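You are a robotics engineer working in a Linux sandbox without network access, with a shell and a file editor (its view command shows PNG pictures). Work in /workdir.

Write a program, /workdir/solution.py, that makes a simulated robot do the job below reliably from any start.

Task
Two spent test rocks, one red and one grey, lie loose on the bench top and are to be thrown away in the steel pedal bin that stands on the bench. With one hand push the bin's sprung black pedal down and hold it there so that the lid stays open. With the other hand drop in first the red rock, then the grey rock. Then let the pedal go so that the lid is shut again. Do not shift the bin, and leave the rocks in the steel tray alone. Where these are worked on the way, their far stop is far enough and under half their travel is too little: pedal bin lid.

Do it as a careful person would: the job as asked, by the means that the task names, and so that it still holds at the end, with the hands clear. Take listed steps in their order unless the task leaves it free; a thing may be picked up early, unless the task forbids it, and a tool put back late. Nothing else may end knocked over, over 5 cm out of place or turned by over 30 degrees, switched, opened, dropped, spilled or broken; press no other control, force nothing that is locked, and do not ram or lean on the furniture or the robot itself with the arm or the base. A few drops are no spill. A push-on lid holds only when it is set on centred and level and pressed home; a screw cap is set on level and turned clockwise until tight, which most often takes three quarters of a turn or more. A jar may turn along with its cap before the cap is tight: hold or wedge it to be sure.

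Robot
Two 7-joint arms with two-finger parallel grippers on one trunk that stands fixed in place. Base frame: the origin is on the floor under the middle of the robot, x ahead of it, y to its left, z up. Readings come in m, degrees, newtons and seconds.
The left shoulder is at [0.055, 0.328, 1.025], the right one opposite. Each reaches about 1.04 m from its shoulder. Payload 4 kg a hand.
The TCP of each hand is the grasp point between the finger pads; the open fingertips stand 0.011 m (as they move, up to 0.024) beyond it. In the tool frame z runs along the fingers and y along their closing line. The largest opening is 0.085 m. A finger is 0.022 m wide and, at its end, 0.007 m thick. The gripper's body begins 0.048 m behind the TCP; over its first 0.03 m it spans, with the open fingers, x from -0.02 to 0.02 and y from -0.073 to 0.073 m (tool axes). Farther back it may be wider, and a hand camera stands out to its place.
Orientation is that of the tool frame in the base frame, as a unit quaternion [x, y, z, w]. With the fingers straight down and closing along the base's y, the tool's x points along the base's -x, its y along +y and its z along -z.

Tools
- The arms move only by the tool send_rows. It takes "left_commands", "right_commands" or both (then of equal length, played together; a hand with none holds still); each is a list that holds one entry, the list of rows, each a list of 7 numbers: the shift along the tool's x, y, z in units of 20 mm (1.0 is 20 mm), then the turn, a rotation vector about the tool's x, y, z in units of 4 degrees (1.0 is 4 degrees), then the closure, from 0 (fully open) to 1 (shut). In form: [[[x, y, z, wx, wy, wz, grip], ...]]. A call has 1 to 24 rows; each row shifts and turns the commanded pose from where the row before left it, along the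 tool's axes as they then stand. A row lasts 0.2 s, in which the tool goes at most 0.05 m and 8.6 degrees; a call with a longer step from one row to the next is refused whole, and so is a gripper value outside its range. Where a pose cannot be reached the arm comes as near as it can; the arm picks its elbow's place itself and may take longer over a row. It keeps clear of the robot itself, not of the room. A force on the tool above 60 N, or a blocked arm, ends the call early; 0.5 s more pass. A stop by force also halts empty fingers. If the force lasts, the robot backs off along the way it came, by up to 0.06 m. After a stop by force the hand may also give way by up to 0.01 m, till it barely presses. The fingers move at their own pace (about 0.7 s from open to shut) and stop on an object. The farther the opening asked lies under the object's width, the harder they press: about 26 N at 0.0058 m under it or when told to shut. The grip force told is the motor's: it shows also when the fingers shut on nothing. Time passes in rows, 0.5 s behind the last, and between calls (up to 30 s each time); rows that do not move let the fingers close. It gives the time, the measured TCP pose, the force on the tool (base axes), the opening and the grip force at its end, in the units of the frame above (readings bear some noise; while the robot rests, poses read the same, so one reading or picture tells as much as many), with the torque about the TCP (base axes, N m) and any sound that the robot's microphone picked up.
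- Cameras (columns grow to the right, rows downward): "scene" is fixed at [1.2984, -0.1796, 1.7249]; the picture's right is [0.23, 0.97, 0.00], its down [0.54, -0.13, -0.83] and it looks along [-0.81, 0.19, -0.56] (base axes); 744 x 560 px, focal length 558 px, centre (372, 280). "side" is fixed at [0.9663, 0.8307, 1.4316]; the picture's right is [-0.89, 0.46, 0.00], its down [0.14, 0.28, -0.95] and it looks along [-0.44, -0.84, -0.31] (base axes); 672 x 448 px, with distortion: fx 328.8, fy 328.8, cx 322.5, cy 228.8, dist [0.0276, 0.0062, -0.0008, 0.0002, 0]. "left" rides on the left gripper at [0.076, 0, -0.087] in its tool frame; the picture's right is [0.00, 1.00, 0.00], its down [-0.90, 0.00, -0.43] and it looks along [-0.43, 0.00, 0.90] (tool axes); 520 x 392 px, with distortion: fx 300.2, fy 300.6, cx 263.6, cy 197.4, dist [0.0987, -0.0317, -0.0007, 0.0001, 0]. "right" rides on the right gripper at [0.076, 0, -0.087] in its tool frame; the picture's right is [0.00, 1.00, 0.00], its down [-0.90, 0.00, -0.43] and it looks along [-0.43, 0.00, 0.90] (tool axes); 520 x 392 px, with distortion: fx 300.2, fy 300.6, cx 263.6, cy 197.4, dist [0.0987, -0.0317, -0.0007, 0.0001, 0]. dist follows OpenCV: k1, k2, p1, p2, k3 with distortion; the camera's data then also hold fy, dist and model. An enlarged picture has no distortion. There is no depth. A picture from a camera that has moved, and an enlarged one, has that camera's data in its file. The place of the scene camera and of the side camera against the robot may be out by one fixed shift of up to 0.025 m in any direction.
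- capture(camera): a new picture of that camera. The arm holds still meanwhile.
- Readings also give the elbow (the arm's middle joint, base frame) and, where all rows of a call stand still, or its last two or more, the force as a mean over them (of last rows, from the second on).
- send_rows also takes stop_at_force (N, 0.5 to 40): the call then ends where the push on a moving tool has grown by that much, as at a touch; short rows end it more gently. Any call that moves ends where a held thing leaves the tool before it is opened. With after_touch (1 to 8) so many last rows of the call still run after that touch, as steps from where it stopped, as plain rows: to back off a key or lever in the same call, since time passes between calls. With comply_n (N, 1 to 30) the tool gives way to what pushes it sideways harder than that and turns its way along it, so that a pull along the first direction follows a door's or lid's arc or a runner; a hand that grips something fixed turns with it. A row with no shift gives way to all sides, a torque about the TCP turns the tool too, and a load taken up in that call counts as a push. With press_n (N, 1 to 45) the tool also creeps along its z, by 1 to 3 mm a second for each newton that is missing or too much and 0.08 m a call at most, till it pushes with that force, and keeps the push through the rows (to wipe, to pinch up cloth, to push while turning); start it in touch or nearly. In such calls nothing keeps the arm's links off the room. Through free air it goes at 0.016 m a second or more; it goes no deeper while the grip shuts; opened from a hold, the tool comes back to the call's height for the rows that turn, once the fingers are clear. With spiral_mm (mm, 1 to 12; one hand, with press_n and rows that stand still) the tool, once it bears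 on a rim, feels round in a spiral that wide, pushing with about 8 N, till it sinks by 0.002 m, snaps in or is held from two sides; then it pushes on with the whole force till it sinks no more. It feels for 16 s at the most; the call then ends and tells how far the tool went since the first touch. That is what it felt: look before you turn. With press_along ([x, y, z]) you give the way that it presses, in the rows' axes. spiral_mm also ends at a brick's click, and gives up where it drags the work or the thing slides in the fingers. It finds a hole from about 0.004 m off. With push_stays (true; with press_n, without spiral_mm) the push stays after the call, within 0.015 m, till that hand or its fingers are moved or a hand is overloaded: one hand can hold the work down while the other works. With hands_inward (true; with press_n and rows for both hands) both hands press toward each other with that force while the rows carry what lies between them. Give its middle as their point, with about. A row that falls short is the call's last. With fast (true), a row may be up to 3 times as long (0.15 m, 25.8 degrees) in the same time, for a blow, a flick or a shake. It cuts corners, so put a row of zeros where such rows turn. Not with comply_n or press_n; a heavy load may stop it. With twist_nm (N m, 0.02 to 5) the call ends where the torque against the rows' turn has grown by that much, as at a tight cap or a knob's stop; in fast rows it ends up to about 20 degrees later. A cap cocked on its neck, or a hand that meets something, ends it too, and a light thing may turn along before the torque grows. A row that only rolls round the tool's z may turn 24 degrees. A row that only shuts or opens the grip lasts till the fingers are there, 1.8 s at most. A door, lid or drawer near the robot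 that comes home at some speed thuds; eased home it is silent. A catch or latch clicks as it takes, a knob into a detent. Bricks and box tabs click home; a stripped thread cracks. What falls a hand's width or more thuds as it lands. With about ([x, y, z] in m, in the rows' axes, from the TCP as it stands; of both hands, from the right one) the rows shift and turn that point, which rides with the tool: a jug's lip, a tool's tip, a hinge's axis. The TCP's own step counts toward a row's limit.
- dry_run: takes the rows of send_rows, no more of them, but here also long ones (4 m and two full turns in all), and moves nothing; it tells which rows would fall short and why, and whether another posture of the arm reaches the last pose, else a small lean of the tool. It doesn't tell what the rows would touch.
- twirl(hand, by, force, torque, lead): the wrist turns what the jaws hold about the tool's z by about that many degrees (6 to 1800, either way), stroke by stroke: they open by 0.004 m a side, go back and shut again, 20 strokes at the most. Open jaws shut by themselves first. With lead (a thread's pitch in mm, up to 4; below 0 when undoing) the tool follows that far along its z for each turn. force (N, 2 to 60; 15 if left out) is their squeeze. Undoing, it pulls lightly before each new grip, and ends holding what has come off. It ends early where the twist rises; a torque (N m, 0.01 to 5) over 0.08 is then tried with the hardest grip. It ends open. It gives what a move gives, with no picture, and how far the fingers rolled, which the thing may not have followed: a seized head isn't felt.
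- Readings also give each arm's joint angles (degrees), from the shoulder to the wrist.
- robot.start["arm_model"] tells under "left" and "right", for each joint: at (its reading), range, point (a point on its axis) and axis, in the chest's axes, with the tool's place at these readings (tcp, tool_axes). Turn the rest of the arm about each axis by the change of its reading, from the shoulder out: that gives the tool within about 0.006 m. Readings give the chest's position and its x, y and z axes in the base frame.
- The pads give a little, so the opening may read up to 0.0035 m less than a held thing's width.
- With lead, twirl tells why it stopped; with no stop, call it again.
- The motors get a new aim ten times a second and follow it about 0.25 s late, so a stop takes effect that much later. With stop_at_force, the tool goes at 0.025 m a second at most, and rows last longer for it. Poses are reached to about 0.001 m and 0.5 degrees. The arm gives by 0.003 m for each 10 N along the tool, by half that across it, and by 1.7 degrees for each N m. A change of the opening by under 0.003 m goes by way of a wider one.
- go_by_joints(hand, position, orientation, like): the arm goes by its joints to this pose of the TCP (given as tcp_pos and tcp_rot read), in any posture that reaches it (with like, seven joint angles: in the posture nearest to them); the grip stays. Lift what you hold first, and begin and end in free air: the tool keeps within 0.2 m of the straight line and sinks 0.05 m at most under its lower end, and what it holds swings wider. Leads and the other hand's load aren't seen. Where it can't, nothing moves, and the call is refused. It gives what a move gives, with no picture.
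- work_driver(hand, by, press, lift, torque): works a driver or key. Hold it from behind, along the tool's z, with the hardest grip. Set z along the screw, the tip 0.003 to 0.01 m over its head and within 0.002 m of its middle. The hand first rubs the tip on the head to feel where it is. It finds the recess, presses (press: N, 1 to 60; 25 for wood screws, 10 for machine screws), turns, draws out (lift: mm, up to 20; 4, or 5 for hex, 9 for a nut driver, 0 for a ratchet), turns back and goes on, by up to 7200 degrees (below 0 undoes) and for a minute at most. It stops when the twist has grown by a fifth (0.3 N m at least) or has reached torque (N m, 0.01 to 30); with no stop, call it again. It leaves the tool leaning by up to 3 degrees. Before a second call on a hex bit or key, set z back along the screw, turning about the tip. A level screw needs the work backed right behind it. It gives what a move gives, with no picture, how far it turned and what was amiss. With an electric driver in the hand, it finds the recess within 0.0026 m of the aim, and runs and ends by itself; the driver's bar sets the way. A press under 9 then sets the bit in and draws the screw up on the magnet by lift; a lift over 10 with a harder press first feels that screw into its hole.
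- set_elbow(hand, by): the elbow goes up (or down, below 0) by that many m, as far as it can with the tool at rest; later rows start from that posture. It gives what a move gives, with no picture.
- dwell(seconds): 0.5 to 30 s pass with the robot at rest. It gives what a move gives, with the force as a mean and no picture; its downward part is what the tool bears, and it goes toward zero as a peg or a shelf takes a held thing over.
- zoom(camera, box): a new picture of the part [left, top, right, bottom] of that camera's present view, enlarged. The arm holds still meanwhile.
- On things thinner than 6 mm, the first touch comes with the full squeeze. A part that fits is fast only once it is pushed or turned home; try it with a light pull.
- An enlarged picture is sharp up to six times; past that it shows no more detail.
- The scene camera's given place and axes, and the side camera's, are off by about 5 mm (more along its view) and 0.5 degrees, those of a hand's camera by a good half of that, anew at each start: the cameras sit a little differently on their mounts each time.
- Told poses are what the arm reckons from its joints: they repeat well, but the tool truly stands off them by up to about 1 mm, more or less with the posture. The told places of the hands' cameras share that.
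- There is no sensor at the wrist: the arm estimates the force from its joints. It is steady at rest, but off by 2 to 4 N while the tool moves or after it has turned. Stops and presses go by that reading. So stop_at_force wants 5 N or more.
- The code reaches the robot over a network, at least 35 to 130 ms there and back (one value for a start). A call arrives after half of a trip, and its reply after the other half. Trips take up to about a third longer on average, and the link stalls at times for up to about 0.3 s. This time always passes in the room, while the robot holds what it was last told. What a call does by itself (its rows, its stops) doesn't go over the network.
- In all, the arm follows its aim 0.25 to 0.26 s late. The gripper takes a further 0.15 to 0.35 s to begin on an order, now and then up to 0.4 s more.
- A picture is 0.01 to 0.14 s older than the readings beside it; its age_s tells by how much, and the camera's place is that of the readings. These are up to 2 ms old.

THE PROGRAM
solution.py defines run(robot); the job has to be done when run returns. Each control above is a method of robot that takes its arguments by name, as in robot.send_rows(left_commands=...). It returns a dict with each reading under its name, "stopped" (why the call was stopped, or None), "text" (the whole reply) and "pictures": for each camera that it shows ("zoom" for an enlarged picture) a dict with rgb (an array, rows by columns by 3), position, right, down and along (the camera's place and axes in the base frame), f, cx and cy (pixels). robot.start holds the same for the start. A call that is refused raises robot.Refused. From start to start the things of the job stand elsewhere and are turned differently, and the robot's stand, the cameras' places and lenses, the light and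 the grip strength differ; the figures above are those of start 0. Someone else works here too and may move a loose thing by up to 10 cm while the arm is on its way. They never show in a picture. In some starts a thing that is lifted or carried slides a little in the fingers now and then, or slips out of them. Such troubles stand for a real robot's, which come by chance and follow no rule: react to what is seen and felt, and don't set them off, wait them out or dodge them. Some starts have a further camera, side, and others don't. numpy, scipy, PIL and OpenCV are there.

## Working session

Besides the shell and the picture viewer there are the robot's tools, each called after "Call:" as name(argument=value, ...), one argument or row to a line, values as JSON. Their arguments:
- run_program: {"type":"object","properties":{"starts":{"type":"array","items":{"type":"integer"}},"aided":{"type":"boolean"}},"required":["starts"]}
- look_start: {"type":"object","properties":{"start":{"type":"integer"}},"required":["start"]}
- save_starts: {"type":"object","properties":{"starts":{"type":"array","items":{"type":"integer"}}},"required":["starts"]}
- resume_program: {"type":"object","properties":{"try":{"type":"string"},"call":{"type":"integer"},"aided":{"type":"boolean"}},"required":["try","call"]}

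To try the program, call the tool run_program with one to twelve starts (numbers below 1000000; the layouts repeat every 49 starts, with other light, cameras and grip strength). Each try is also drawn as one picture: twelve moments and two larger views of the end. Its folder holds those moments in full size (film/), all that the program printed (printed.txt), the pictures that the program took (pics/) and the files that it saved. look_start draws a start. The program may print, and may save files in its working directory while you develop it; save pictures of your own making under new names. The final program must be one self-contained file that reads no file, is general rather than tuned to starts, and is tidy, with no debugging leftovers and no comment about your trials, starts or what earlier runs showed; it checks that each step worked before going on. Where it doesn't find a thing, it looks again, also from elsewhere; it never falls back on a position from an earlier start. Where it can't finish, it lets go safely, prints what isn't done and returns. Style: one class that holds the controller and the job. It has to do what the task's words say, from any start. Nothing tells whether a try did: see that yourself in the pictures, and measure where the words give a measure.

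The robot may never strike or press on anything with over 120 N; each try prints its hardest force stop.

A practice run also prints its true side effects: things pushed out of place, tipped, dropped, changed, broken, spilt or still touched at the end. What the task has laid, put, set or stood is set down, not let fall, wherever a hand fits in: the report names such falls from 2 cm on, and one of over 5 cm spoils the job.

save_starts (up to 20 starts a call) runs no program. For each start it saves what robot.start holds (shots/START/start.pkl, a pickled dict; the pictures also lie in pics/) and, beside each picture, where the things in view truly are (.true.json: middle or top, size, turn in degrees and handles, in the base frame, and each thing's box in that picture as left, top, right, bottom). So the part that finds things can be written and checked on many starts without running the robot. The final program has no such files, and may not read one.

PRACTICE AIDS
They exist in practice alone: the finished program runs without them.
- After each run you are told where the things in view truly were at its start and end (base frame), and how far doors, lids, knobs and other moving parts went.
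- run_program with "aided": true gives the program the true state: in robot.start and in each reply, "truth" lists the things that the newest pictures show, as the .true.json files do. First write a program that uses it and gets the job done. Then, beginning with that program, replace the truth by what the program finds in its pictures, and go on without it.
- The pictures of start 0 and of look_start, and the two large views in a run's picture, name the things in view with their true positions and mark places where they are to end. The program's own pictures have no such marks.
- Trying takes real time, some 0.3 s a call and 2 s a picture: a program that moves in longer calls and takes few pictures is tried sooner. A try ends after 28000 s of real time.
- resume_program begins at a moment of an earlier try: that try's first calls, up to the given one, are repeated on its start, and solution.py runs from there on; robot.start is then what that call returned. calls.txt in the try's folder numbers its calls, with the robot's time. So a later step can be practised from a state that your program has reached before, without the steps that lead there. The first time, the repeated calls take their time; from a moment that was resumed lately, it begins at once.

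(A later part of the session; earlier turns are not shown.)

Call:
run_program(
  starts=[146394,240118,868221,945657,312870,386682,745922,128948,142757,868181,898541,986954],
)

```text
start 146394: the program ran to its end; ended at 242 s after 126 calls; force stops 0; side effects: none; picture: runs/042_start146394/film.png
truly, at the start (base frame, m): pedal bin lid middle [0.687, -0.079, 1.138], turned to -0.0 degrees (shut 0.0, open 94.0); test rock middle [0.594, 0.195, 0.789], turned 78.0 degrees; pedal bin middle [0.688, -0.078, 0.947], turned -60.0 degrees; test rock middle [0.564, 0.407, 0.789], turned -38.0 degrees; pedal middle [0.558, -0.153, 0.814], turned to -0.0 degrees (shut 0.0, open 6.0)
truly, at the end (base frame, m): pedal bin lid middle [0.688, -0.078, 1.138], turned to -0.0 degrees (shut 0.0, open 94.0); test rock middle [0.693, -0.054, 0.813], turned 73.0 degrees; pedal bin middle [0.689, -0.078, 0.947], turned -60.0 degrees; test rock middle [0.762, -0.141, 0.813], turned -146.0 degrees
truly, parts that move: pedal bin lid turns from 0 (shut) to 94 (open) degrees: -0 at the start, -0 to 68.2 on the way, -0 at the end; pedal turns from 0 (shut) to 6 (open) degrees: -0 at the start, -0 to 6.5 on the way, -0 at the end; bench scale tare button slides from 0 (shut) to 2 (open) mm: -0 at the start, -0 to -0 on the way, -0 at the end
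Done: both rocks are in the bin and its lid is shut.

start 240118: the program ran to its end; ended at 249 s after 133 calls; force stops 0; side effects: none; picture: runs/042_start240118/film.png
truly, at the start (base frame, m): pedal bin lid middle [0.608, -0.151, 1.138], turned to -0.0 degrees (shut 0.0, open 94.0); test rock middle [0.589, 0.058, 0.789], turned -14.0 degrees; pedal bin middle [0.608, -0.15, 0.947], turned 0.0 degrees; test rock middle [0.437, 0.324, 0.789], turned 87.0 degrees; pedal middle [0.608, -0.3, 0.814], turned to -0.0 degrees (shut 0.0, open 6.0)
truly, at the end (base frame, m): pedal bin lid middle [0.608, -0.151, 1.138], turned to -0.0 degrees (shut 0.0, open 94.0); test rock middle [0.601, -0.195, 0.807], turned -47.0 degrees; pedal bin middle [0.608, -0.15, 0.947], turned 0.0 degrees; test rock middle [0.59, -0.07, 0.813], turned 116.0 degrees
truly, parts that move: pedal bin lid turns from 0 (shut) to 94 (open) degrees: -0 at the start, -0 to 68.2 on the way, -0 at the end; pedal turns from 0 (shut) to 6 (open) degrees: -0 at the start, -0 to 6.5 on the way, -0 at the end; bench scale tare button slides from 0 (shut) to 2 (open) mm: -0 at the start, -0 to -0 on the way, -0 at the end
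Done: both rocks are in the bin and its lid is shut.

start 868221: the program ran to its end; ended at 250 s after 130 calls; force stops 0; side effects: none; picture: runs/042_start868221/film.png
truly, at the start (base frame, m): pedal bin lid middle [0.775, -0.01, 1.138], turned to -0.0 degrees (shut 0.0, open 94.0); test rock middle [0.573, 0.135, 0.789], turned 174.0 degrees; pedal bin middle [0.775, -0.009, 0.947], turned -2.0 degrees; test rock middle [0.583, 0.218, 0.789], turned 39.0 degrees
truly, at the end (base frame, m): pedal bin lid middle [0.775, -0.01, 1.138], turned to -0.0 degrees (shut 0.0, open 94.0); test rock middle [0.818, -0.077, 0.819], turned 132.0 degrees; pedal bin middle [0.776, -0.009, 0.947], turned -2.0 degrees; test rock middle [0.801, -0.032, 0.813], turned 13.0 degrees
truly, parts that move: pedal bin lid turns from 0 (shut) to 94 (open) degrees: -0 at the start, -0 to 68.2 on the way, -0 at the end; pedal turns from 0 (shut) to 6 (open) degrees: -0 at the start, -0 to 6.5 on the way, -0 at the end; bench scale tare button slides from 0 (shut) to 2 (open) mm: -0 at the start, -0 to -0 on the way, -0 at the end
Done: both rocks are in the bin and its lid is shut.

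start 945657: the program ran to its end; ended at 245 s after 129 calls; force stops 0; side effects: none; picture: runs/042_start945657/film.png
truly, at the start (base frame, m): pedal bin lid middle [0.729, -0.051, 1.138], turned to -0.0 degrees (shut 0.0, open 94.0); test rock middle [0.555, 0.079, 0.789], turned 36.0 degrees; pedal bin middle [0.729, -0.05, 0.947], turned 0.0 degrees; test rock middle [0.466, 0.332, 0.789], turned -69.0 degrees
truly, at the end (base frame, m): pedal bin lid middle [0.73, -0.051, 1.138], turned to -0.0 degrees (shut 0.0, open 94.0); test rock middle [0.638, -0.084, 0.819], turned 140.0 degrees; pedal bin middle [0.73, -0.05, 0.947], turned 0.0 degrees; test rock middle [0.785, -0.084, 0.813], turned 162.0 degrees
truly, parts that move: pedal bin lid turns from 0 (shut) to 94 (open) degrees: -0 at the start, -0 to 68.2 on the way, -0 at the end; pedal turns from 0 (shut) to 6 (open) degrees: -0 at the start, -0 to 6.5 on the way, -0 at the end; bench scale tare button slides from 0 (shut) to 2 (open) mm: -0 at the start, -0 to -0 on the way, -0 at the end
Done: both rocks are in the bin and its lid is shut.

start 312870: the program ran to its end; ended at 263 s after 133 calls; force stops 0; side effects: none; picture: runs/042_start312870/film.png
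truly, at the start (base frame, m): pedal bin lid middle [0.731, -0.041, 1.138], turned to -0.0 degrees (shut 0.0, open 94.0); test rock middle [0.563, 0.178, 0.789], turned 158.0 degrees; pedal bin middle [0.731, -0.042, 0.947], turned -166.0 degrees; test rock middle [0.587, 0.452, 0.789], turned -57.0 degrees
truly, at the end (base frame, m): pedal bin lid middle [0.731, -0.041, 1.138], turned to -0.0 degrees (shut 0.0, open 94.0); test rock middle [0.654, -0.078, 0.807], turned 114.0 degrees; pedal bin middle [0.731, -0.042, 0.947], turned -166.0 degrees; test rock middle [0.721, -0.039, 0.82], turned -129.0 degrees
truly, parts that move: pedal bin lid turns from 0 (shut) to 94 (open) degrees: -0 at the start, -0 to 68.2 on the way, -0 at the end; pedal turns from 0 (shut) to 6 (open) degrees: -0 at the start, -0 to 6.5 on the way, -0 at the end
Done: both rocks are in the bin and its lid is shut.

start 386682: the program ran to its end; ended at 248 s after 131 calls; force stops 0; side effects: none; picture: runs/042_start386682/film.png
truly, at the start (base frame, m): pedal bin lid middle [0.713, -0.101, 1.138], turned to -0.0 degrees (shut 0.0, open 94.0); test rock middle [0.641, 0.068, 0.789], turned 62.0 degrees; pedal bin middle [0.713, -0.1, 0.947], turned 0.0 degrees; test rock middle [0.818, 0.314, 0.789], turned 172.0 degrees
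truly, at the end (base frame, m): pedal bin lid middle [0.714, -0.101, 1.138], turned to -0.0 degrees (shut 0.0, open 94.0); test rock middle [0.627, -0.131, 0.807], turned 153.0 degrees; pedal bin middle [0.714, -0.1, 0.947], turned 0.0 degrees; test rock middle [0.674, -0.048, 0.813], turned -4.0 degrees
truly, parts that move: pedal bin lid turns from 0 (shut) to 94 (open) degrees: -0 at the start, -0 to 68.2 on the way, -0 at the end; pedal turns from 0 (shut) to 6 (open) degrees: -0 at the start, -0 to 6.5 on the way, -0 at the end; bench scale tare button slides from 0 (shut) to 2 (open) mm: -0 at the start, -0 to -0 on the way, -0 at the end
Done: both rocks are in the bin and its lid is shut.

start 745922: the program ran to its end; ended at 260 s after 133 calls; force stops 0; side effects: none; picture: runs/042_start745922/film.png
truly, at the start (base frame, m): pedal bin lid middle [0.62, -0.211, 1.138], turned to -0.0 degrees (shut 0.0, open 94.0); test rock middle [0.481, -0.011, 0.789], turned -13.0 degrees; pedal bin middle [0.62, -0.21, 0.947], turned 0.0 degrees; test rock middle [0.535, 0.323, 0.789], turned 15.0 degrees; pedal middle [0.62, -0.36, 0.814], turned to -0.0 degrees (shut 0.0, open 6.0)
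truly, at the end (base frame, m): pedal bin lid middle [0.62, -0.211, 1.138], turned to -0.0 degrees (shut 0.0, open 94.0); test rock middle [0.66, -0.203, 0.813], turned -8.0 degrees; pedal bin middle [0.62, -0.21, 0.947], turned 0.0 degrees; test rock middle [0.541, -0.251, 0.815], turned 59.0 degrees
truly, parts that move: pedal bin lid turns from 0 (shut) to 94 (open) degrees: -0 at the start, -0 to 68.2 on the way, -0 at the end; pedal turns from 0 (shut) to 6 (open) degrees: -0 at the start, -0 to 6.5 on the way, -0 at the end; bench scale tare button slides from 0 (shut) to 2 (open) mm: -0 at the start, -0 to -0 on the way, -0 at the end
Done: both rocks are in the bin and its lid is shut.

start 128948: the program ran to its end; ended at 254 s after 132 calls; force stops 0; side effects: none; picture: runs/042_start128948/film.png
truly, at the start (base frame, m): pedal bin lid middle [0.676, -0.221, 1.138], turned to -0.0 degrees (shut 0.0, open 94.0); test rock middle [0.604, 0.079, 0.789], turned 103.0 degrees; pedal bin middle [0.675, -0.221, 0.947], turned 84.0 degrees; test rock middle [0.652, 0.207, 0.789], turned -73.0 degrees
truly, at the end (base frame, m): pedal bin lid middle [0.677, -0.221, 1.138], turned to -0.0 degrees (shut 0.0, open 94.0); test rock middle [0.726, -0.14, 0.814], turned -95.0 degrees; pedal bin middle [0.676, -0.221, 0.947], turned 84.0 degrees; test rock middle [0.671, -0.166, 0.812], turned 90.0 degrees
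truly, parts that move: pedal bin lid turns from 0 (shut) to 94 (open) degrees: -0 at the start, -0 to 68.2 on the way, -0 at the end; bench scale tare button slides from 0 (shut) to 2 (open) mm: -0 at the start, -0 to -0 on the way, -0 at the end; pedal turns from 0 (shut) to 6 (open) degrees: -0 at the start, -0 to 6.5 on the way, -0 at the end
Done: both rocks are in the bin and its lid is shut.

start 142757: the program ran to its end; ended at 237 s after 125 calls; force stops 0; side effects: none; picture: runs/042_start142757/film.png
truly, at the start (base frame, m): pedal bin lid middle [0.625, -0.215, 1.138], turned to -0.0 degrees (shut 0.0, open 94.0); test rock middle [0.431, 0.024, 0.789], turned 141.0 degrees; pedal bin middle [0.626, -0.216, 0.947], turned -136.0 degrees; test rock middle [0.394, 0.124, 0.789], turned 140.0 degrees; pedal middle [0.523, -0.107, 0.814], turned to -0.0 degrees (shut 0.0, open 6.0)
truly, at the end (base frame, m): pedal bin lid middle [0.626, -0.215, 1.138], turned to -0.0 degrees (shut 0.0, open 94.0); test rock middle [0.576, -0.292, 0.807], turned 131.0 degrees; pedal bin middle [0.626, -0.216, 0.947], turned -137.0 degrees; test rock middle [0.695, -0.279, 0.812], turned -113.0 degrees
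truly, parts that move: pedal bin lid turns from 0 (shut) to 94 (open) degrees: -0 at the start, -0 to 68.2 on the way, -0 at the end; pedal turns from 0 (shut) to 6 (open) degrees: -0 at the start, -0 to 6.5 on the way, -0 at the end; bench scale tare button slides from 0 (shut) to 2 (open) mm: -0 at the start, -0 to -0 on the way, -0 at the end
Done: both rocks are in the bin and its lid is shut.

start 868181: the program ran to its end; ended at 259 s after 135 calls; force stops 0; side effects: none; picture: runs/042_start868181/film.png
truly, at the start (base frame, m): pedal bin lid middle [0.584, -0.101, 1.138], turned to -0.0 degrees (shut 0.0, open 94.0); test rock middle [0.513, 0.079, 0.789], turned -155.0 degrees; pedal bin middle [0.584, -0.1, 0.947], turned 0.0 degrees; test rock middle [0.487, 0.161, 0.789], turned 24.0 degrees; pedal middle [0.584, -0.25, 0.814], turned to -0.0 degrees (shut 0.0, open 6.0); soil tamper middle [0.654, 0.18, 0.842], turned -90.0 degrees
truly, at the end (base frame, m): pedal bin lid middle [0.585, -0.101, 1.138], turned to -0.0 degrees (shut 0.0, open 94.0); test rock middle [0.577, -0.185, 0.807], turned 80.0 degrees; pedal bin middle [0.585, -0.1, 0.947], turned 0.0 degrees; test rock middle [0.52, -0.043, 0.816], turned -6.0 degrees
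truly, parts that move: pedal bin lid turns from 0 (shut) to 94 (open) degrees: -0 at the start, -0 to 68.2 on the way, -0 at the end; pedal turns from 0 (shut) to 6 (open) degrees: -0 at the start, -0 to 6.5 on the way, -0 at the end; bench scale tare button slides from 0 (shut) to 2 (open) mm: -0 at the start, -0 to -0 on the way, -0 at the end
Done: both rocks are in the bin and its lid is shut.

start 898541: the program ran to its end; ended at 262 s after 128 calls; force stops 0; side effects: none; picture: runs/042_start898541/film.png
truly, at the start (base frame, m): pedal bin lid middle [0.579, -0.101, 1.138], turned to -0.0 degrees (shut 0.0, open 94.0); test rock middle [0.493, 0.374, 0.789], turned 90.0 degrees; pedal bin middle [0.579, -0.1, 0.947], turned 0.0 degrees; test rock middle [0.479, 0.444, 0.789], turned 113.0 degrees; pedal middle [0.579, -0.25, 0.814], turned to -0.0 degrees (shut 0.0, open 6.0); soil tamper middle [0.649, 0.18, 0.842], turned -90.0 degrees
truly, at the end (base frame, m): pedal bin lid middle [0.579, -0.101, 1.138], turned to -0.0 degrees (shut 0.0, open 94.0); test rock middle [0.593, -0.094, 0.813], turned 11.0 degrees; pedal bin middle [0.579, -0.1, 0.947], turned 0.0 degrees; test rock middle [0.616, -0.182, 0.812], turned 0.0 degrees
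truly, parts that move: pedal bin lid turns from 0 (shut) to 94 (open) degrees: -0 at the start, -0 to 68.2 on the way, -0 at the end; pedal turns from 0 (shut) to 6 (open) degrees: -0 at the start, -0 to 6.5 on the way, -0 at the end; bench scale tare button slides from 0 (shut) to 2 (open) mm: -0 at the start, -0 to -0 on the way, -0 at the end
Done: both rocks are in the bin and its lid is shut.

start 986954: the program ran to its end; ended at 275 s after 143 calls; force stops 0; side effects: none; picture: runs/042_start986954/film.png
truly, at the start (base frame, m): pedal bin lid middle [0.721, -0.2, 1.138], turned to -0.0 degrees (shut 0.0, open 94.0); test rock middle [0.532, 0.142, 0.789], turned -15.0 degrees; pedal bin middle [0.721, -0.199, 0.947], turned 20.0 degrees; test rock middle [0.696, 0.37, 0.789], turned -127.0 degrees
truly, at the end (base frame, m): pedal bin lid middle [0.722, -0.2, 1.138], turned to -0.0 degrees (shut 0.0, open 94.0); test rock middle [0.674, -0.278, 0.807], turned -52.0 degrees; pedal bin middle [0.722, -0.199, 0.947], turned 20.0 degrees; test rock middle [0.723, -0.173, 0.813], turned 153.0 degrees
truly, parts that move: pedal bin lid turns from 0 (shut) to 94 (open) degrees: -0 at the start, -0 to 68.2 on the way, -0 at the end; pedal turns from 0 (shut) to 6 (open) degrees: -0 at the start, -0 to 6.5 on the way, -0 at the end; bench scale tare button slides from 0 (shut) to 2 (open) mm: -0 at the start, -0 to -0 on the way, -0 at the end
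Done: both rocks are in the bin and its lid is shut.
```

```bash
cd /workdir && cat dev/order.py && python3 dev/order.py runs/042_start*
```

```text
import sys,glob,json,os,numpy as np,cv2
rows=[]
for d in sys.argv[1:]:
    calls=[l.split() for l in open(d+'/calls.txt')]
    caps=[i for i,c in enumerate(calls) if c[3]=='capture']
    pics=sorted(p for p in glob.glob(d+'/pics/*.png') if not os.path.basename(p).startswith('000'))
    assert len(caps)==len(pics),(d,len(caps),len(pics))
    names=[c[3] for c in calls]
    runs=[i for i in range(len(names)-9) if all(n=='dwell' for n in names[i:i+10]) and names[i-1]!='dwell']
    tiles=[]
    for r in runs:
        k=max(j for j,i in enumerate(caps) if i<r and 'scene' not in pics[j])
        im=cv2.resize(cv2.imread(pics[k]),(260,196));cv2.putText(im,d.split('start')[1]+' t=%s'%calls[caps[k]][1],(4,16),0,.55,(0,255,255),2);tiles.append(im)
    single=[calls[i][:2] for i,n in enumerate(names) if n=='dwell' and not any(r<=i<r+10 for r in runs)]
    print(d,'captures',len(caps),'lone dwells',single)
    rows+=tiles[:2]
while len(rows)%4: rows.append(np.zeros_like(rows[0]))
cv2.imwrite('dev/a.png',np.vstack([np.hstack(rows[i:i+4]) for i in range(0,len(rows),4)]))
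runs/042_start128948 captures 20 lone dwells []
runs/042_start142757 captures 20 lone dwells []
runs/042_start146394 captures 20 lone dwells []
runs/042_start240118 captures 20 lone dwells []
runs/042_start312870 captures 20 lone dwells []
runs/042_start386682 captures 20 lone dwells []
runs/042_start745922 captures 20 lone dwells []
runs/042_start868181 captures 20 lone dwells []
runs/042_start868221 captures 20 lone dwells []
runs/042_start898541 captures 20 lone dwells []
runs/042_start945657 captures 20 lone dwells []
runs/042_start986954 captures 20 lone dwells []
```

Call:
run_program(
  starts=[681176,899719,120531,651227,24399,79537,824316,638687,768263,174523,92057,997176],
)

```text
start 681176: the program ran to its end; ended at 300 s after 148 calls; force stops 0; side effects: none; picture: runs/043_start681176/film.png
truly, at the start (base frame, m): pedal bin lid middle [0.647, -0.172, 1.138], turned to -0.0 degrees (shut 0.0, open 94.0); test rock middle [0.523, 0.036, 0.789], turned 161.0 degrees; pedal bin middle [0.647, -0.171, 0.947], turned 24.0 degrees; test rock middle [0.574, 0.214, 0.789], turned -36.0 degrees
truly, at the end (base frame, m): pedal bin lid middle [0.648, -0.172, 1.138], turned to -0.0 degrees (shut 0.0, open 94.0); test rock middle [0.635, -0.169, 0.813], turned -48.0 degrees; pedal bin middle [0.647, -0.171, 0.947], turned 24.0 degrees; test rock middle [0.739, -0.173, 0.813], turned 40.0 degrees
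truly, parts that move: pedal bin lid turns from 0 (shut) to 94 (open) degrees: -0 at the start, -0 to 68.2 on the way, -0 at the end; pedal turns from 0 (shut) to 6 (open) degrees: -0 at the start, -0 to 6.5 on the way, -0 at the end; bench scale tare button slides from 0 (shut) to 2 (open) mm: -0 at the start, -0 to -0 on the way, -0 at the end
Done: both rocks are in the bin and its lid is shut.

start 899719: the program ran to its end; ended at 263 s after 132 calls; force stops 0; side effects: none; picture: runs/043_start899719/film.png
truly, at the start (base frame, m): pedal bin lid middle [0.683, -0.15, 1.138], turned to -0.0 degrees (shut 0.0, open 94.0); test rock middle [0.464, 0.202, 0.789], turned 164.0 degrees; pedal bin middle [0.682, -0.151, 0.947], turned 120.0 degrees; test rock middle [0.516, 0.35, 0.789], turned 105.0 degrees
truly, at the end (base frame, m): pedal bin lid middle [0.683, -0.15, 1.138], turned to -0.0 degrees (shut 0.0, open 94.0); test rock middle [0.654, -0.064, 0.813], turned -96.0 degrees; pedal bin middle [0.683, -0.151, 0.947], turned 120.0 degrees; test rock middle [0.775, -0.174, 0.812], turned -104.0 degrees
truly, parts that move: pedal bin lid turns from 0 (shut) to 94 (open) degrees: -0 at the start, -0 to 68.2 on the way, -0 at the end; pedal turns from 0 (shut) to 6 (open) degrees: -0 at the start, -0 to 6.5 on the way, -0 at the end
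Done: both rocks are in the bin and its lid is shut.

start 120531: the program ran to its end; ended at 239 s after 126 calls; force stops 0; side effects: none; picture: runs/043_start120531/film.png
truly, at the start (base frame, m): pedal bin lid middle [0.672, -0.098, 1.138], turned to -0.0 degrees (shut 0.0, open 94.0); test rock middle [0.637, 0.279, 0.789], turned 20.0 degrees; pedal bin middle [0.673, -0.097, 0.947], turned -53.0 degrees; test rock middle [0.607, 0.553, 0.789], turned -154.0 degrees; pedal middle [0.552, -0.186, 0.814], turned to -0.0 degrees (shut 0.0, open 6.0)
truly, at the end (base frame, m): pedal bin lid middle [0.672, -0.097, 1.138], turned to -0.0 degrees (shut 0.0, open 94.0); test rock middle [0.725, -0.03, 0.813], turned 17.0 degrees; pedal bin middle [0.673, -0.097, 0.947], turned -54.0 degrees; test rock middle [0.681, -0.183, 0.814], turned -139.0 degrees
truly, parts that move: pedal bin lid turns from 0 (shut) to 94 (open) degrees: -0 at the start, -0 to 68.2 on the way, -0 at the end; pedal turns from 0 (shut) to 6 (open) degrees: -0 at the start, -0 to 6.5 on the way, -0 at the end; bench scale tare button slides from 0 (shut) to 2 (open) mm: -0 at the start, -0 to -0 on the way, -0 at the end
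Done: both rocks are in the bin and its lid is shut.

start 651227: the program ran to its end; ended at 244 s after 131 calls; force stops 0; side effects: none; picture: runs/043_start651227/film.png
truly, at the start (base frame, m): pedal bin lid middle [0.737, -0.175, 1.138], turned to -0.0 degrees (shut 0.0, open 94.0); test rock middle [0.503, 0.1, 0.789], turned 103.0 degrees; pedal bin middle [0.738, -0.176, 0.947], turned -148.0 degrees; test rock middle [0.541, 0.368, 0.789], turned 167.0 degrees
truly, at the end (base frame, m): pedal bin lid middle [0.738, -0.175, 1.138], turned to -0.0 degrees (shut 0.0, open 94.0); test rock middle [0.771, -0.189, 0.813], turned -103.0 degrees; pedal bin middle [0.738, -0.176, 0.947], turned -148.0 degrees; test rock middle [0.646, -0.193, 0.812], turned 100.0 degrees
truly, parts that move: pedal bin lid turns from 0 (shut) to 94 (open) degrees: -0 at the start, -0 to 68.2 on the way, -0 at the end; pedal turns from 0 (shut) to 6 (open) degrees: -0 at the start, -0 to 6.5 on the way, -0 at the end
Done: both rocks are in the bin and its lid is shut.

start 24399: the program ran to its end; ended at 231 s after 123 calls; force stops 0; side effects: none; picture: runs/043_start24399/film.png
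truly, at the start (base frame, m): pedal bin lid middle [0.731, -0.136, 1.138], turned to -0.0 degrees (shut 0.0, open 94.0); test rock middle [0.539, 0.113, 0.789], turned -1.0 degrees; pedal bin middle [0.732, -0.136, 0.947], turned -105.0 degrees; test rock middle [0.586, 0.334, 0.789], turned 114.0 degrees; soil tamper middle [0.632, 0.23, 0.842], turned -90.0 degrees; pedal middle [0.587, -0.098, 0.814], turned to -0.0 degrees (shut 0.0, open 6.0)
truly, at the end (base frame, m): pedal bin lid middle [0.731, -0.136, 1.138], turned to -0.0 degrees (shut 0.0, open 94.0); test rock middle [0.735, -0.225, 0.807], turned 90.0 degrees; pedal bin middle [0.732, -0.136, 0.947], turned -105.0 degrees; test rock middle [0.76, -0.167, 0.812], turned 118.0 degrees
truly, parts that move: pedal bin lid turns from 0 (shut) to 94 (open) degrees: -0 at the start, -0 to 68.2 on the way, -0 at the end; pedal turns from 0 (shut) to 6 (open) degrees: -0 at the start, -0 to 6.5 on the way, -0 at the end
Done: both rocks are in the bin and its lid is shut.

start 79537: the program ran to its end; ended at 229 s after 123 calls; force stops 0; side effects: none; picture: runs/043_start79537/film.png
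truly, at the start (base frame, m): pedal bin lid middle [0.673, -0.255, 1.138], turned to -0.0 degrees (shut 0.0, open 94.0); test rock middle [0.428, 0.092, 0.789], turned -80.0 degrees; pedal bin middle [0.674, -0.255, 0.947], turned -75.0 degrees; test rock middle [0.554, 0.257, 0.789], turned 16.0 degrees; pedal middle [0.529, -0.294, 0.814], turned to -0.0 degrees (shut 0.0, open 6.0); soil tamper middle [0.593, 0.13, 0.842], turned -90.0 degrees
truly, at the end (base frame, m): pedal bin lid middle [0.673, -0.255, 1.138], turned to -0.0 degrees (shut 0.0, open 94.0); test rock middle [0.746, -0.308, 0.807], turned 104.0 degrees; pedal bin middle [0.674, -0.255, 0.947], turned -75.0 degrees; test rock middle [0.612, -0.191, 0.82], turned -149.0 degrees
truly, parts that move: pedal bin lid turns from 0 (shut) to 94 (open) degrees: -0 at the start, -0 to 68.2 on the way, -0 at the end; pedal turns from 0 (shut) to 6 (open) degrees: -0 at the start, -0 to 6.5 on the way, -0 at the end; bench scale tare button slides from 0 (shut) to 2 (open) mm: -0 at the start, -0 to -0 on the way, -0 at the end
Done: both rocks are in the bin and its lid is shut.

start 824316: the program ran to its end; ended at 279 s after 134 calls; force stops 0; side effects: none; picture: runs/043_start824316/film.png
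truly, at the start (base frame, m): pedal bin lid middle [0.719, -0.287, 1.138], turned to -0.0 degrees (shut 0.0, open 94.0); test rock middle [0.523, -0.059, 0.789], turned -108.0 degrees; pedal bin middle [0.719, -0.288, 0.947], turned 167.0 degrees; test rock middle [0.622, 0.071, 0.789], turned 48.0 degrees
truly, at the end (base frame, m): pedal bin lid middle [0.72, -0.287, 1.138], turned to -0.0 degrees (shut 0.0, open 94.0); test rock middle [0.647, -0.235, 0.813], turned -161.0 degrees; pedal bin middle [0.719, -0.288, 0.947], turned 167.0 degrees; test rock middle [0.771, -0.218, 0.82], turned -179.0 degrees
truly, parts that move: pedal bin lid turns from 0 (shut) to 94 (open) degrees: -0 at the start, -0 to 68.2 on the way, -0 at the end; pedal turns from 0 (shut) to 6 (open) degrees: -0 at the start, -0 to 6.5 on the way, -0 at the end
Done: both rocks are in the bin and its lid is shut.

start 638687: the program ran to its end; ended at 264 s after 140 calls; force stops 0; side effects: none; picture: runs/043_start638687/film.png
truly, at the start (base frame, m): pedal bin lid middle [0.614, -0.101, 1.138], turned to -0.0 degrees (shut 0.0, open 94.0); test rock middle [0.632, 0.088, 0.789], turned 3.0 degrees; pedal bin middle [0.614, -0.1, 0.947], turned 0.0 degrees; test rock middle [0.62, 0.351, 0.789], turned -39.0 degrees; pedal middle [0.614, -0.25, 0.814], turned to -0.0 degrees (shut 0.0, open 6.0)
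truly, at the end (base frame, m): pedal bin lid middle [0.614, -0.101, 1.138], turned to -0.0 degrees (shut 0.0, open 94.0); test rock middle [0.68, -0.14, 0.807], turned 21.0 degrees; pedal bin middle [0.614, -0.1, 0.947], turned 0.0 degrees; test rock middle [0.561, -0.172, 0.812], turned 165.0 degrees
truly, parts that move: pedal bin lid turns from 0 (shut) to 94 (open) degrees: -0 at the start, -0 to 68.2 on the way, -0 at the end; pedal turns from 0 (shut) to 6 (open) degrees: -0 at the start, -0 to 6.5 on the way, -0 at the end; bench scale tare button slides from 0 (shut) to 2 (open) mm: -0 at the start, -0 to -0 on the way, -0 at the end
Done: both rocks are in the bin and its lid is shut.

start 768263: the program ran to its end; ended at 236 s after 135 calls; force stops 0; side effects: none; picture: runs/043_start768263/film.png
truly, at the start (base frame, m): pedal bin lid middle [0.688, -0.157, 1.138], turned to -0.0 degrees (shut 0.0, open 94.0); test rock middle [0.453, -0.165, 0.789], turned 106.0 degrees; pedal bin middle [0.688, -0.156, 0.947], turned 14.0 degrees; test rock middle [0.444, 0.147, 0.789], turned -14.0 degrees
truly, at the end (base frame, m): pedal bin lid middle [0.689, -0.157, 1.138], turned to -0.0 degrees (shut 0.0, open 94.0); test rock middle [0.777, -0.128, 0.813], turned 116.0 degrees; pedal bin middle [0.689, -0.156, 0.947], turned 15.0 degrees; test rock middle [0.606, -0.199, 0.812], turned 154.0 degrees
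truly, parts that move: pedal bin lid turns from 0 (shut) to 94 (open) degrees: -0 at the start, -0 to 68.2 on the way, -0 at the end; pedal turns from 0 (shut) to 6 (open) degrees: -0 at the start, -0 to 6.5 on the way, -0 at the end; bench scale tare button slides from 0 (shut) to 2 (open) mm: -0 at the start, -0 to -0 on the way, -0 at the end
Done: both rocks are in the bin and its lid is shut.

start 174523: the program ran to its end; ended at 251 s after 127 calls; force stops 0; side effects: none; picture: runs/043_start174523/film.png
truly, at the start (base frame, m): pedal bin lid middle [0.641, -0.229, 1.138], turned to -0.0 degrees (shut 0.0, open 94.0); test rock middle [0.535, 0.142, 0.789], turned -115.0 degrees; pedal bin middle [0.64, -0.23, 0.947], turned 119.0 degrees; test rock middle [0.609, 0.261, 0.789], turned -59.0 degrees
truly, at the end (base frame, m): pedal bin lid middle [0.641, -0.229, 1.138], turned to -0.0 degrees (shut 0.0, open 94.0); test rock middle [0.717, -0.243, 0.813], turned -128.0 degrees; pedal bin middle [0.64, -0.23, 0.947], turned 119.0 degrees; test rock middle [0.61, -0.268, 0.812], turned 9.0 degrees
truly, parts that move: pedal bin lid turns from 0 (shut) to 94 (open) degrees: -0 at the start, -0 to 68.2 on the way, -0 at the end; pedal turns from 0 (shut) to 6 (open) degrees: -0 at the start, -0 to 6.5 on the way, -0 at the end; bench scale tare button slides from 0 (shut) to 2 (open) mm: -0 at the start, -0 to -0 on the way, -0 at the end
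Done: both rocks are in the bin and its lid is shut.

start 92057: the program ran to its end; ended at 297 s after 133 calls; force stops 0; side effects: none; picture: runs/043_start92057/film.png
truly, at the start (base frame, m): pedal bin lid middle [0.746, -0.149, 1.138], turned to -0.0 degrees (shut 0.0, open 94.0); test rock middle [0.634, 0.034, 0.789], turned 172.0 degrees; pedal bin middle [0.745, -0.149, 0.947], turned 96.0 degrees; test rock middle [0.533, 0.138, 0.789], turned -138.0 degrees
truly, at the end (base frame, m): pedal bin lid middle [0.746, -0.149, 1.138], turned to -0.0 degrees (shut 0.0, open 94.0); test rock middle [0.634, 0.034, 0.789], turned 172.0 degrees; pedal bin middle [0.745, -0.149, 0.947], turned 96.0 degrees; test rock middle [0.533, 0.138, 0.789], turned -138.0 degrees
truly, parts that move: pedal bin lid turns from 0 (shut) to 94 (open) degrees: -0 at the start, -0 to -0 on the way, -0 at the end; pedal turns from 0 (shut) to 6 (open) degrees: -0 at the start, -0 to -0 on the way, -0 at the end
Setback: the pedal, the rocks and the bin's mouth can't all be reached.
Setback: the pedal, the rocks and the bin's mouth can't all be reached.
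Setback: the pedal, the rocks and the bin's mouth can't all be reached.
Setback: the pedal, the rocks and the bin's mouth can't all be reached.
Not done: not in the bin: the red rock, the grey rock

start 997176: the program ran to its end; ended at 237 s after 116 calls; force stops 0; side effects: none; picture: runs/043_start997176/film.png
truly, at the start (base frame, m): pedal bin lid middle [0.689, -0.224, 1.138], turned to -0.0 degrees (shut 0.0, open 94.0); test rock middle [0.861, 0.056, 0.789], turned 93.0 degrees; pedal bin middle [0.689, -0.225, 0.947], turned 147.0 degrees; test rock middle [0.813, 0.269, 0.789], turned -169.0 degrees
truly, at the end (base frame, m): pedal bin lid middle [0.69, -0.224, 1.138], turned to -0.0 degrees (shut 0.0, open 94.0); test rock middle [0.717, -0.156, 0.813], turned 47.0 degrees; pedal bin middle [0.689, -0.224, 0.947], turned 147.0 degrees; test rock middle [0.675, -0.206, 0.812], turned 78.0 degrees
truly, parts that move: pedal bin lid turns from 0 (shut) to 94 (open) degrees: -0 at the start, -0 to 68.2 on the way, -0 at the end; bench scale tare button slides from 0 (shut) to 2 (open) mm: -0 at the start, -0 to -0 on the way, -0 at the end; pedal turns from 0 (shut) to 6 (open) degrees: -0 at the start, -0 to 6.5 on the way, -0 at the end
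Done: both rocks are in the bin and its lid is shut.
```

View /workdir/dev/a.png

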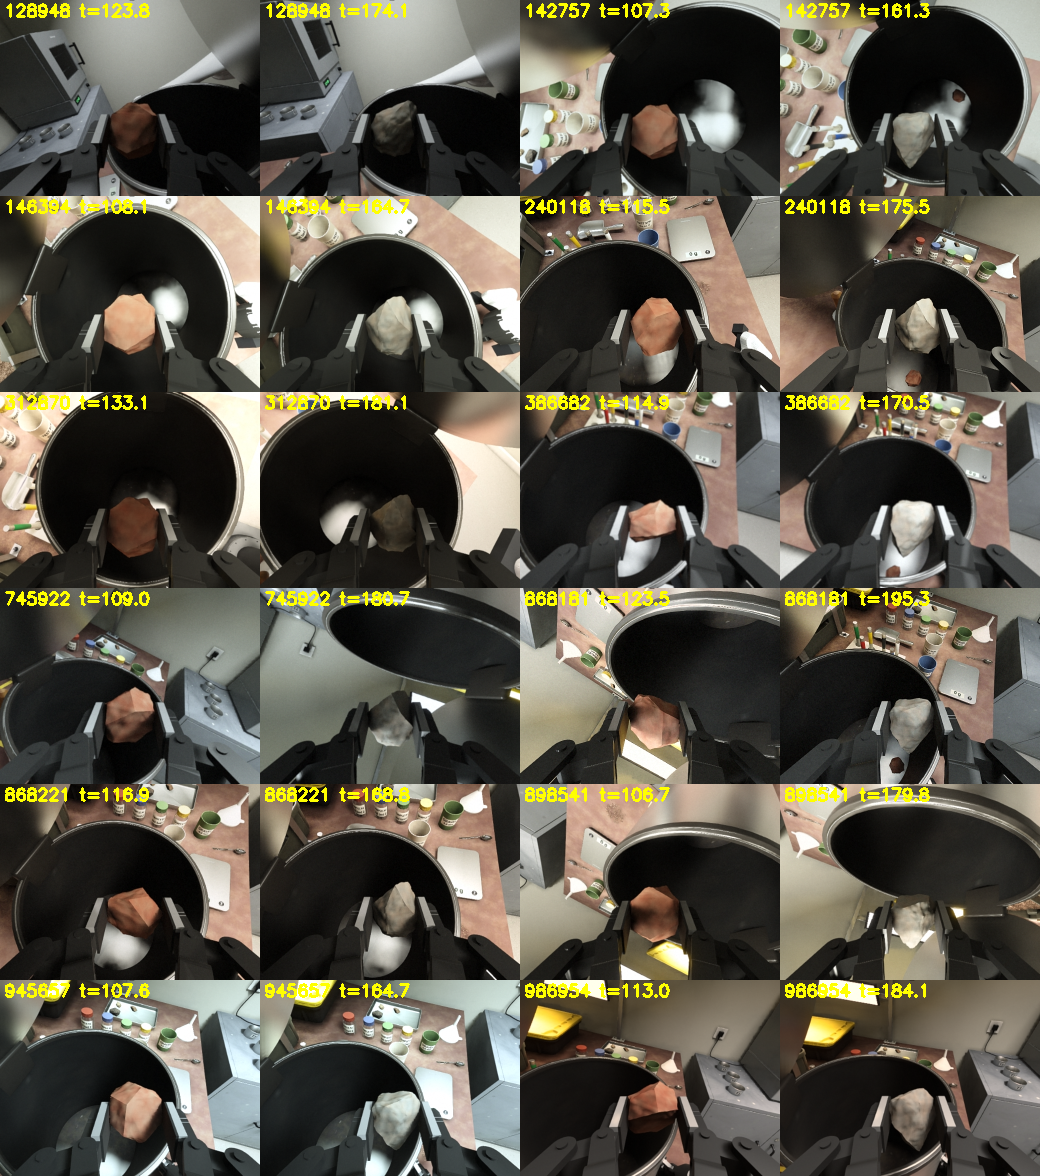

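```bash
cd /workdir && python3 dev/order.py runs/043_start* && python3 -c "
import cv2;a=cv2.imread('dev/a.png');cv2.imwrite('dev/b.png',cv2.resize(a,None,fx=.7,fy=.7,interpolation=cv2.INTER_AREA))"
```

```text
runs/043_start120531 captures 20 lone dwells []
runs/043_start174523 captures 20 lone dwells []
runs/043_start24399 captures 20 lone dwells []
runs/043_start638687 captures 20 lone dwells []
runs/043_start651227 captures 20 lone dwells []
runs/043_start681176 captures 21 lone dwells []
runs/043_start768263 captures 20 lone dwells []
runs/043_start79537 captures 20 lone dwells []
runs/043_start824316 captures 20 lone dwells []
runs/043_start899719 captures 20 lone dwells []
runs/043_start92057 captures 40 lone dwells []
runs/043_start997176 captures 20 lone dwells []
```

Call:
run_program(
  starts=[651959,307134,686303,769343,641079,581449,91631,547088,568179,349521,61544,324240],
)

```text
start 651959: the program ran to its end; ended at 240 s after 135 calls; force stops 0; side effects: none; picture: runs/044_start651959/film.png
truly, at the start (base frame, m): pedal bin lid middle [0.624, 0.058, 1.138], turned to -0.0 degrees (shut 0.0, open 94.0); test rock middle [0.493, 0.302, 0.789], turned -125.0 degrees; pedal bin middle [0.624, 0.059, 0.947], turned -24.0 degrees; test rock middle [0.4, 0.361, 0.789], turned 144.0 degrees; soil tamper middle [0.69, 0.315, 0.842], turned -90.0 degrees; pedal middle [0.562, -0.078, 0.814], turned to -0.0 degrees (shut 0.0, open 6.0)
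truly, at the end (base frame, m): pedal bin lid middle [0.624, 0.058, 1.138], turned to -0.0 degrees (shut 0.0, open 94.0); test rock middle [0.704, 0.106, 0.813], turned 132.0 degrees; pedal bin middle [0.624, 0.059, 0.947], turned -24.0 degrees; test rock middle [0.704, 0.007, 0.812], turned -97.0 degrees
truly, parts that move: pedal bin lid turns from 0 (shut) to 94 (open) degrees: -0 at the start, -0 to 68.2 on the way, -0 at the end; pedal turns from 0 (shut) to 6 (open) degrees: -0 at the start, -0 to 6.5 on the way, -0 at the end; bench scale tare button slides from 0 (shut) to 2 (open) mm: -0 at the start, -0 to -0 on the way, -0 at the end
Done: both rocks are in the bin and its lid is shut.

start 307134: the program ran to its end; ended at 263 s after 135 calls; force stops 0; side effects: none; picture: runs/044_start307134/film.png
truly, at the start (base frame, m): pedal bin lid middle [0.646, -0.196, 1.138], turned to -0.0 degrees (shut 0.0, open 94.0); test rock middle [0.481, 0.119, 0.789], turned 46.0 degrees; pedal bin middle [0.646, -0.197, 0.947], turned 169.0 degrees; test rock middle [0.563, 0.305, 0.789], turned 34.0 degrees; soil tamper middle [0.62, 0.18, 0.842], turned -90.0 degrees
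truly, at the end (base frame, m): pedal bin lid middle [0.647, -0.196, 1.138], turned to -0.0 degrees (shut 0.0, open 94.0); test rock middle [0.653, -0.107, 0.807], turned -130.0 degrees; pedal bin middle [0.646, -0.197, 0.947], turned 169.0 degrees; test rock middle [0.672, -0.246, 0.813], turned -18.0 degrees
truly, parts that move: pedal bin lid turns from 0 (shut) to 94 (open) degrees: -0 at the start, -0 to 68.2 on the way, -0 at the end; pedal turns from 0 (shut) to 6 (open) degrees: -0 at the start, -0 to 6.5 on the way, -0 at the end; bench scale tare button slides from 0 (shut) to 2 (open) mm: -0 at the start, -0 to -0 on the way, -0 at the end
Done: both rocks are in the bin and its lid is shut.

start 686303: the program ran to its end; ended at 246 s after 132 calls; force stops 0; side effects: none; picture: runs/044_start686303/film.png
truly, at the start (base frame, m): pedal bin lid middle [0.672, -0.192, 1.138], turned to -0.0 degrees (shut 0.0, open 94.0); test rock middle [0.622, 0.032, 0.789], turned 4.0 degrees; pedal bin middle [0.673, -0.192, 0.947], turned -96.0 degrees; test rock middle [0.579, 0.384, 0.789], turned 60.0 degrees; pedal middle [0.524, -0.175, 0.814], turned to -0.0 degrees (shut 0.0, open 6.0)
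truly, at the end (base frame, m): pedal bin lid middle [0.672, -0.192, 1.138], turned to -0.0 degrees (shut 0.0, open 94.0); test rock middle [0.741, -0.247, 0.813], turned 123.0 degrees; pedal bin middle [0.673, -0.192, 0.947], turned -97.0 degrees; test rock middle [0.735, -0.127, 0.812], turned -51.0 degrees
truly, parts that move: pedal bin lid turns from 0 (shut) to 94 (open) degrees: -0 at the start, -0 to 68.2 on the way, -0 at the end; pedal turns from 0 (shut) to 6 (open) degrees: -0 at the start, -0 to 6.5 on the way, -0 at the end
Done: both rocks are in the bin and its lid is shut.

start 769343: the program ran to its end; ended at 232 s after 128 calls; force stops 0; side effects: none; picture: runs/044_start769343/film.png
truly, at the start (base frame, m): pedal bin lid middle [0.681, -0.215, 1.138], turned to -0.0 degrees (shut 0.0, open 94.0); test rock middle [0.531, 0.016, 0.789], turned -142.0 degrees; pedal bin middle [0.682, -0.214, 0.947], turned -47.0 degrees; test rock middle [0.637, 0.369, 0.789], turned -60.0 degrees; pedal middle [0.572, -0.316, 0.814], turned to -0.0 degrees (shut 0.0, open 6.0)
truly, at the end (base frame, m): pedal bin lid middle [0.682, -0.215, 1.138], turned to -0.0 degrees (shut 0.0, open 94.0); test rock middle [0.762, -0.217, 0.819], turned 5.0 degrees; pedal bin middle [0.682, -0.214, 0.947], turned -47.0 degrees; test rock middle [0.73, -0.284, 0.813], turned -11.0 degrees
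truly, parts that move: pedal bin lid turns from 0 (shut) to 94 (open) degrees: -0 at the start, -0 to 68.2 on the way, -0 at the end; pedal turns from 0 (shut) to 6 (open) degrees: -0 at the start, -0 to 6.5 on the way, -0 at the end
Done: both rocks are in the bin and its lid is shut.

start 641079: the program ran to its end; ended at 269 s after 135 calls; force stops 0; side effects: bin was pushed out of place; picture: runs/044_start641079/film.png
truly, at the start (base frame, m): pedal bin lid middle [0.681, -0.082, 1.138], turned to -0.0 degrees (shut 0.0, open 94.0); test rock middle [0.472, -0.04, 0.789], turned 127.0 degrees; pedal bin middle [0.681, -0.083, 0.947], turned -174.0 degrees; test rock middle [0.537, 0.204, 0.789], turned 69.0 degrees
truly, at the end (base frame, m): pedal bin lid middle [0.73, -0.204, 1.139], turned to -0.0 degrees (shut 0.0, open 94.0); test rock middle [0.718, -0.198, 0.808], turned -20.0 degrees; pedal bin middle [0.731, -0.206, 0.948], turned -177.0 degrees; test rock middle [0.679, -0.281, 0.814], turned 74.0 degrees
truly, parts that move: pedal bin lid turns from 0 (shut) to 94 (open) degrees: -0 at the start, -0 to 68.2 on the way, -0 at the end; pedal turns from 0 (shut) to 6 (open) degrees: -0 at the start, -0 to 6.5 on the way, -0 at the end; bench scale tare button slides from 0 (shut) to 2 (open) mm: -0 at the start, -0 to -0 on the way, -0 at the end
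Done: both rocks are in the bin and its lid is shut.

start 581449: the program ran to its end; ended at 279 s after 146 calls; force stops 0; side effects: none; picture: runs/044_start581449/film.png
truly, at the start (base frame, m): pedal bin lid middle [0.67, -0.25, 1.138], turned to -0.0 degrees (shut 0.0, open 94.0); test rock middle [0.624, -0.022, 0.789], turned 101.0 degrees; pedal bin middle [0.67, -0.249, 0.947], turned 0.0 degrees; test rock middle [0.606, 0.216, 0.789], turned 15.0 degrees; pedal middle [0.67, -0.399, 0.814], turned to -0.0 degrees (shut 0.0, open 6.0)
truly, at the end (base frame, m): pedal bin lid middle [0.67, -0.25, 1.138], turned to -0.0 degrees (shut 0.0, open 94.0); test rock middle [0.707, -0.315, 0.813], turned 141.0 degrees; pedal bin middle [0.67, -0.249, 0.947], turned 0.0 degrees; test rock middle [0.613, -0.322, 0.812], turned -170.0 degrees
truly, parts that move: pedal bin lid turns from 0 (shut) to 94 (open) degrees: -0 at the start, -0 to 68.2 on the way, -0 at the end; pedal turns from 0 (shut) to 6 (open) degrees: -0 at the start, -0 to 6.5 on the way, -0 at the end; bench scale tare button slides from 0 (shut) to 2 (open) mm: -0 at the start, -0 to -0 on the way, -0 at the end
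Done: both rocks are in the bin and its lid is shut.

start 91631: the program ran to its end; ended at 211 s after 117 calls; force stops 0; side effects: none; picture: runs/044_start91631/film.png
truly, at the start (base frame, m): pedal bin lid middle [0.623, -0.213, 1.138], turned to -0.0 degrees (shut 0.0, open 94.0); test rock middle [0.424, 0.084, 0.789], turned 139.0 degrees; pedal bin middle [0.624, -0.212, 0.947], turned -43.0 degrees; test rock middle [0.497, 0.236, 0.789], turned 153.0 degrees; pedal middle [0.521, -0.321, 0.814], turned to -0.0 degrees (shut 0.0, open 6.0)
truly, at the end (base frame, m): pedal bin lid middle [0.624, -0.213, 1.138], turned to -0.0 degrees (shut 0.0, open 94.0); test rock middle [0.584, -0.206, 0.807], turned -73.0 degrees; pedal bin middle [0.624, -0.212, 0.947], turned -43.0 degrees; test rock middle [0.645, -0.293, 0.812], turned 82.0 degrees
truly, parts that move: pedal bin lid turns from 0 (shut) to 94 (open) degrees: -0 at the start, -0 to 68.2 on the way, -0 at the end; pedal turns from 0 (shut) to 6 (open) degrees: -0 at the start, -0 to 6.5 on the way, -0 at the end; bench scale tare button slides from 0 (shut) to 2 (open) mm: -0 at the start, -0 to -0 on the way, -0 at the end
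Done: both rocks are in the bin and its lid is shut.

start 547088: the program ran to its end; ended at 281 s after 152 calls; force stops 0; side effects: none; picture: runs/044_start547088/film.png
truly, at the start (base frame, m): pedal bin lid middle [0.67, -0.345, 1.138], turned to -0.0 degrees (shut 0.0, open 94.0); test rock middle [0.512, -0.169, 0.789], turned -53.0 degrees; pedal bin middle [0.67, -0.344, 0.947], turned 0.0 degrees; test rock middle [0.648, 0.009, 0.789], turned 154.0 degrees
truly, at the end (base frame, m): pedal bin lid middle [0.669, -0.344, 1.139], turned to -0.0 degrees (shut 0.0, open 94.0); test rock middle [0.638, -0.404, 0.813], turned 25.0 degrees; pedal bin middle [0.67, -0.344, 0.948], turned 0.0 degrees; test rock middle [0.625, -0.286, 0.812], turned 162.0 degrees
truly, parts that move: pedal bin lid turns from 0 (shut) to 94 (open) degrees: -0 at the start, -0 to 68.2 on the way, -0 at the end; pedal turns from 0 (shut) to 6 (open) degrees: -0 at the start, -0 to 6.5 on the way, -0 at the end; bench scale tare button slides from 0 (shut) to 2 (open) mm: -0 at the start, -0 to -0 on the way, -0 at the end
Done: both rocks are in the bin and its lid is shut.

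start 568179: the program ran to its end; ended at 243 s after 129 calls; force stops 0; side effects: none; picture: runs/044_start568179/film.png
truly, at the start (base frame, m): pedal bin lid middle [0.624, -0.204, 1.138], turned to -0.0 degrees (shut 0.0, open 94.0); test rock middle [0.42, -0.175, 0.789], turned -132.0 degrees; pedal bin middle [0.625, -0.204, 0.947], turned -88.0 degrees; test rock middle [0.506, 0.08, 0.789], turned -64.0 degrees; pedal middle [0.475, -0.208, 0.814], turned to -0.0 degrees (shut 0.0, open 6.0)
truly, at the end (base frame, m): pedal bin lid middle [0.624, -0.204, 1.138], turned to -0.0 degrees (shut 0.0, open 94.0); test rock middle [0.543, -0.243, 0.813], turned 108.0 degrees; pedal bin middle [0.625, -0.204, 0.947], turned -89.0 degrees; test rock middle [0.686, -0.219, 0.813], turned -79.0 degrees
truly, parts that move: pedal bin lid turns from 0 (shut) to 94 (open) degrees: -0 at the start, -0 to 68.2 on the way, -0 at the end; pedal turns from 0 (shut) to 6 (open) degrees: -0 at the start, -0 to 6.5 on the way, -0 at the end; bench scale tare button slides from 0 (shut) to 2 (open) mm: -0 at the start, -0 to -0 on the way, -0 at the end
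Done: both rocks are in the bin and its lid is shut.

start 349521: the program ran to its end; ended at 269 s after 137 calls; force stops 0; side effects: none; picture: runs/044_start349521/film.png
truly, at the start (base frame, m): pedal bin lid middle [0.382, -0.66, 1.138], turned to -0.0 degrees (shut 0.0, open 94.0); test rock middle [0.47, -0.373, 0.789], turned 51.0 degrees; pedal bin middle [0.383, -0.66, 0.947], turned -104.0 degrees; test rock middle [0.573, -0.281, 0.789], turned -153.0 degrees; pedal middle [0.238, -0.624, 0.814], turned to -0.0 degrees (shut 0.0, open 6.0)
truly, at the end (base frame, m): pedal bin lid middle [0.382, -0.66, 1.138], turned to -0.0 degrees (shut 0.0, open 94.0); test rock middle [0.395, -0.727, 0.807], turned -153.0 degrees; pedal bin middle [0.383, -0.661, 0.947], turned -104.0 degrees; test rock middle [0.369, -0.565, 0.819], turned 143.0 degrees
truly, parts that move: pedal bin lid turns from 0 (shut) to 94 (open) degrees: -0 at the start, -0 to 68.2 on the way, -0 at the end; pedal turns from 0 (shut) to 6 (open) degrees: -0 at the start, -0 to 6.5 on the way, -0 at the end
Done: both rocks are in the bin and its lid is shut.

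start 61544: the program ran to its end; ended at 221 s after 122 calls; force stops 0; side effects: none; picture: runs/044_start61544/film.png
truly, at the start (base frame, m): pedal bin lid middle [0.707, -0.168, 1.138], turned to -0.0 degrees (shut 0.0, open 94.0); test rock middle [0.442, 0.249, 0.789], turned 36.0 degrees; pedal bin middle [0.708, -0.168, 0.947], turned -78.0 degrees; test rock middle [0.618, 0.338, 0.789], turned 29.0 degrees; pedal middle [0.561, -0.199, 0.814], turned to -0.0 degrees (shut 0.0, open 6.0)
truly, at the end (base frame, m): pedal bin lid middle [0.707, -0.168, 1.138], turned to -0.0 degrees (shut 0.0, open 94.0); test rock middle [0.628, -0.122, 0.819], turned -123.0 degrees; pedal bin middle [0.708, -0.168, 0.947], turned -78.0 degrees; test rock middle [0.768, -0.111, 0.812], turned -69.0 degrees
truly, parts that move: pedal bin lid turns from 0 (shut) to 94 (open) degrees: -0 at the start, -0 to 68.3 on the way, -0 at the end; pedal turns from 0 (shut) to 6 (open) degrees: -0 at the start, -0 to 6.5 on the way, -0 at the end; bench scale tare button slides from 0 (shut) to 2 (open) mm: -0 at the start, -0 to -0 on the way, -0 at the end
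Done: both rocks are in the bin and its lid is shut.

start 324240: the program ran to its end; ended at 228 s after 122 calls; force stops 0; side effects: none; picture: runs/044_start324240/film.png
truly, at the start (base frame, m): pedal bin lid middle [0.713, -0.007, 1.138], turned to -0.0 degrees (shut 0.0, open 94.0); test rock middle [0.524, 0.206, 0.789], turned 107.0 degrees; pedal bin middle [0.714, -0.007, 0.947], turned -94.0 degrees; test rock middle [0.622, 0.403, 0.789], turned 126.0 degrees
truly, at the end (base frame, m): pedal bin lid middle [0.713, -0.007, 1.138], turned to -0.0 degrees (shut 0.0, open 94.0); test rock middle [0.791, -0.059, 0.807], turned -162.0 degrees; pedal bin middle [0.714, -0.007, 0.947], turned -94.0 degrees; test rock middle [0.665, 0.059, 0.813], turned 144.0 degrees
truly, parts that move: pedal bin lid turns from 0 (shut) to 94 (open) degrees: -0 at the start, -0 to 68.2 on the way, -0 at the end; pedal turns from 0 (shut) to 6 (open) degrees: -0 at the start, -0 to 6.5 on the way, -0 at the end
Done: both rocks are in the bin and its lid is shut.
```

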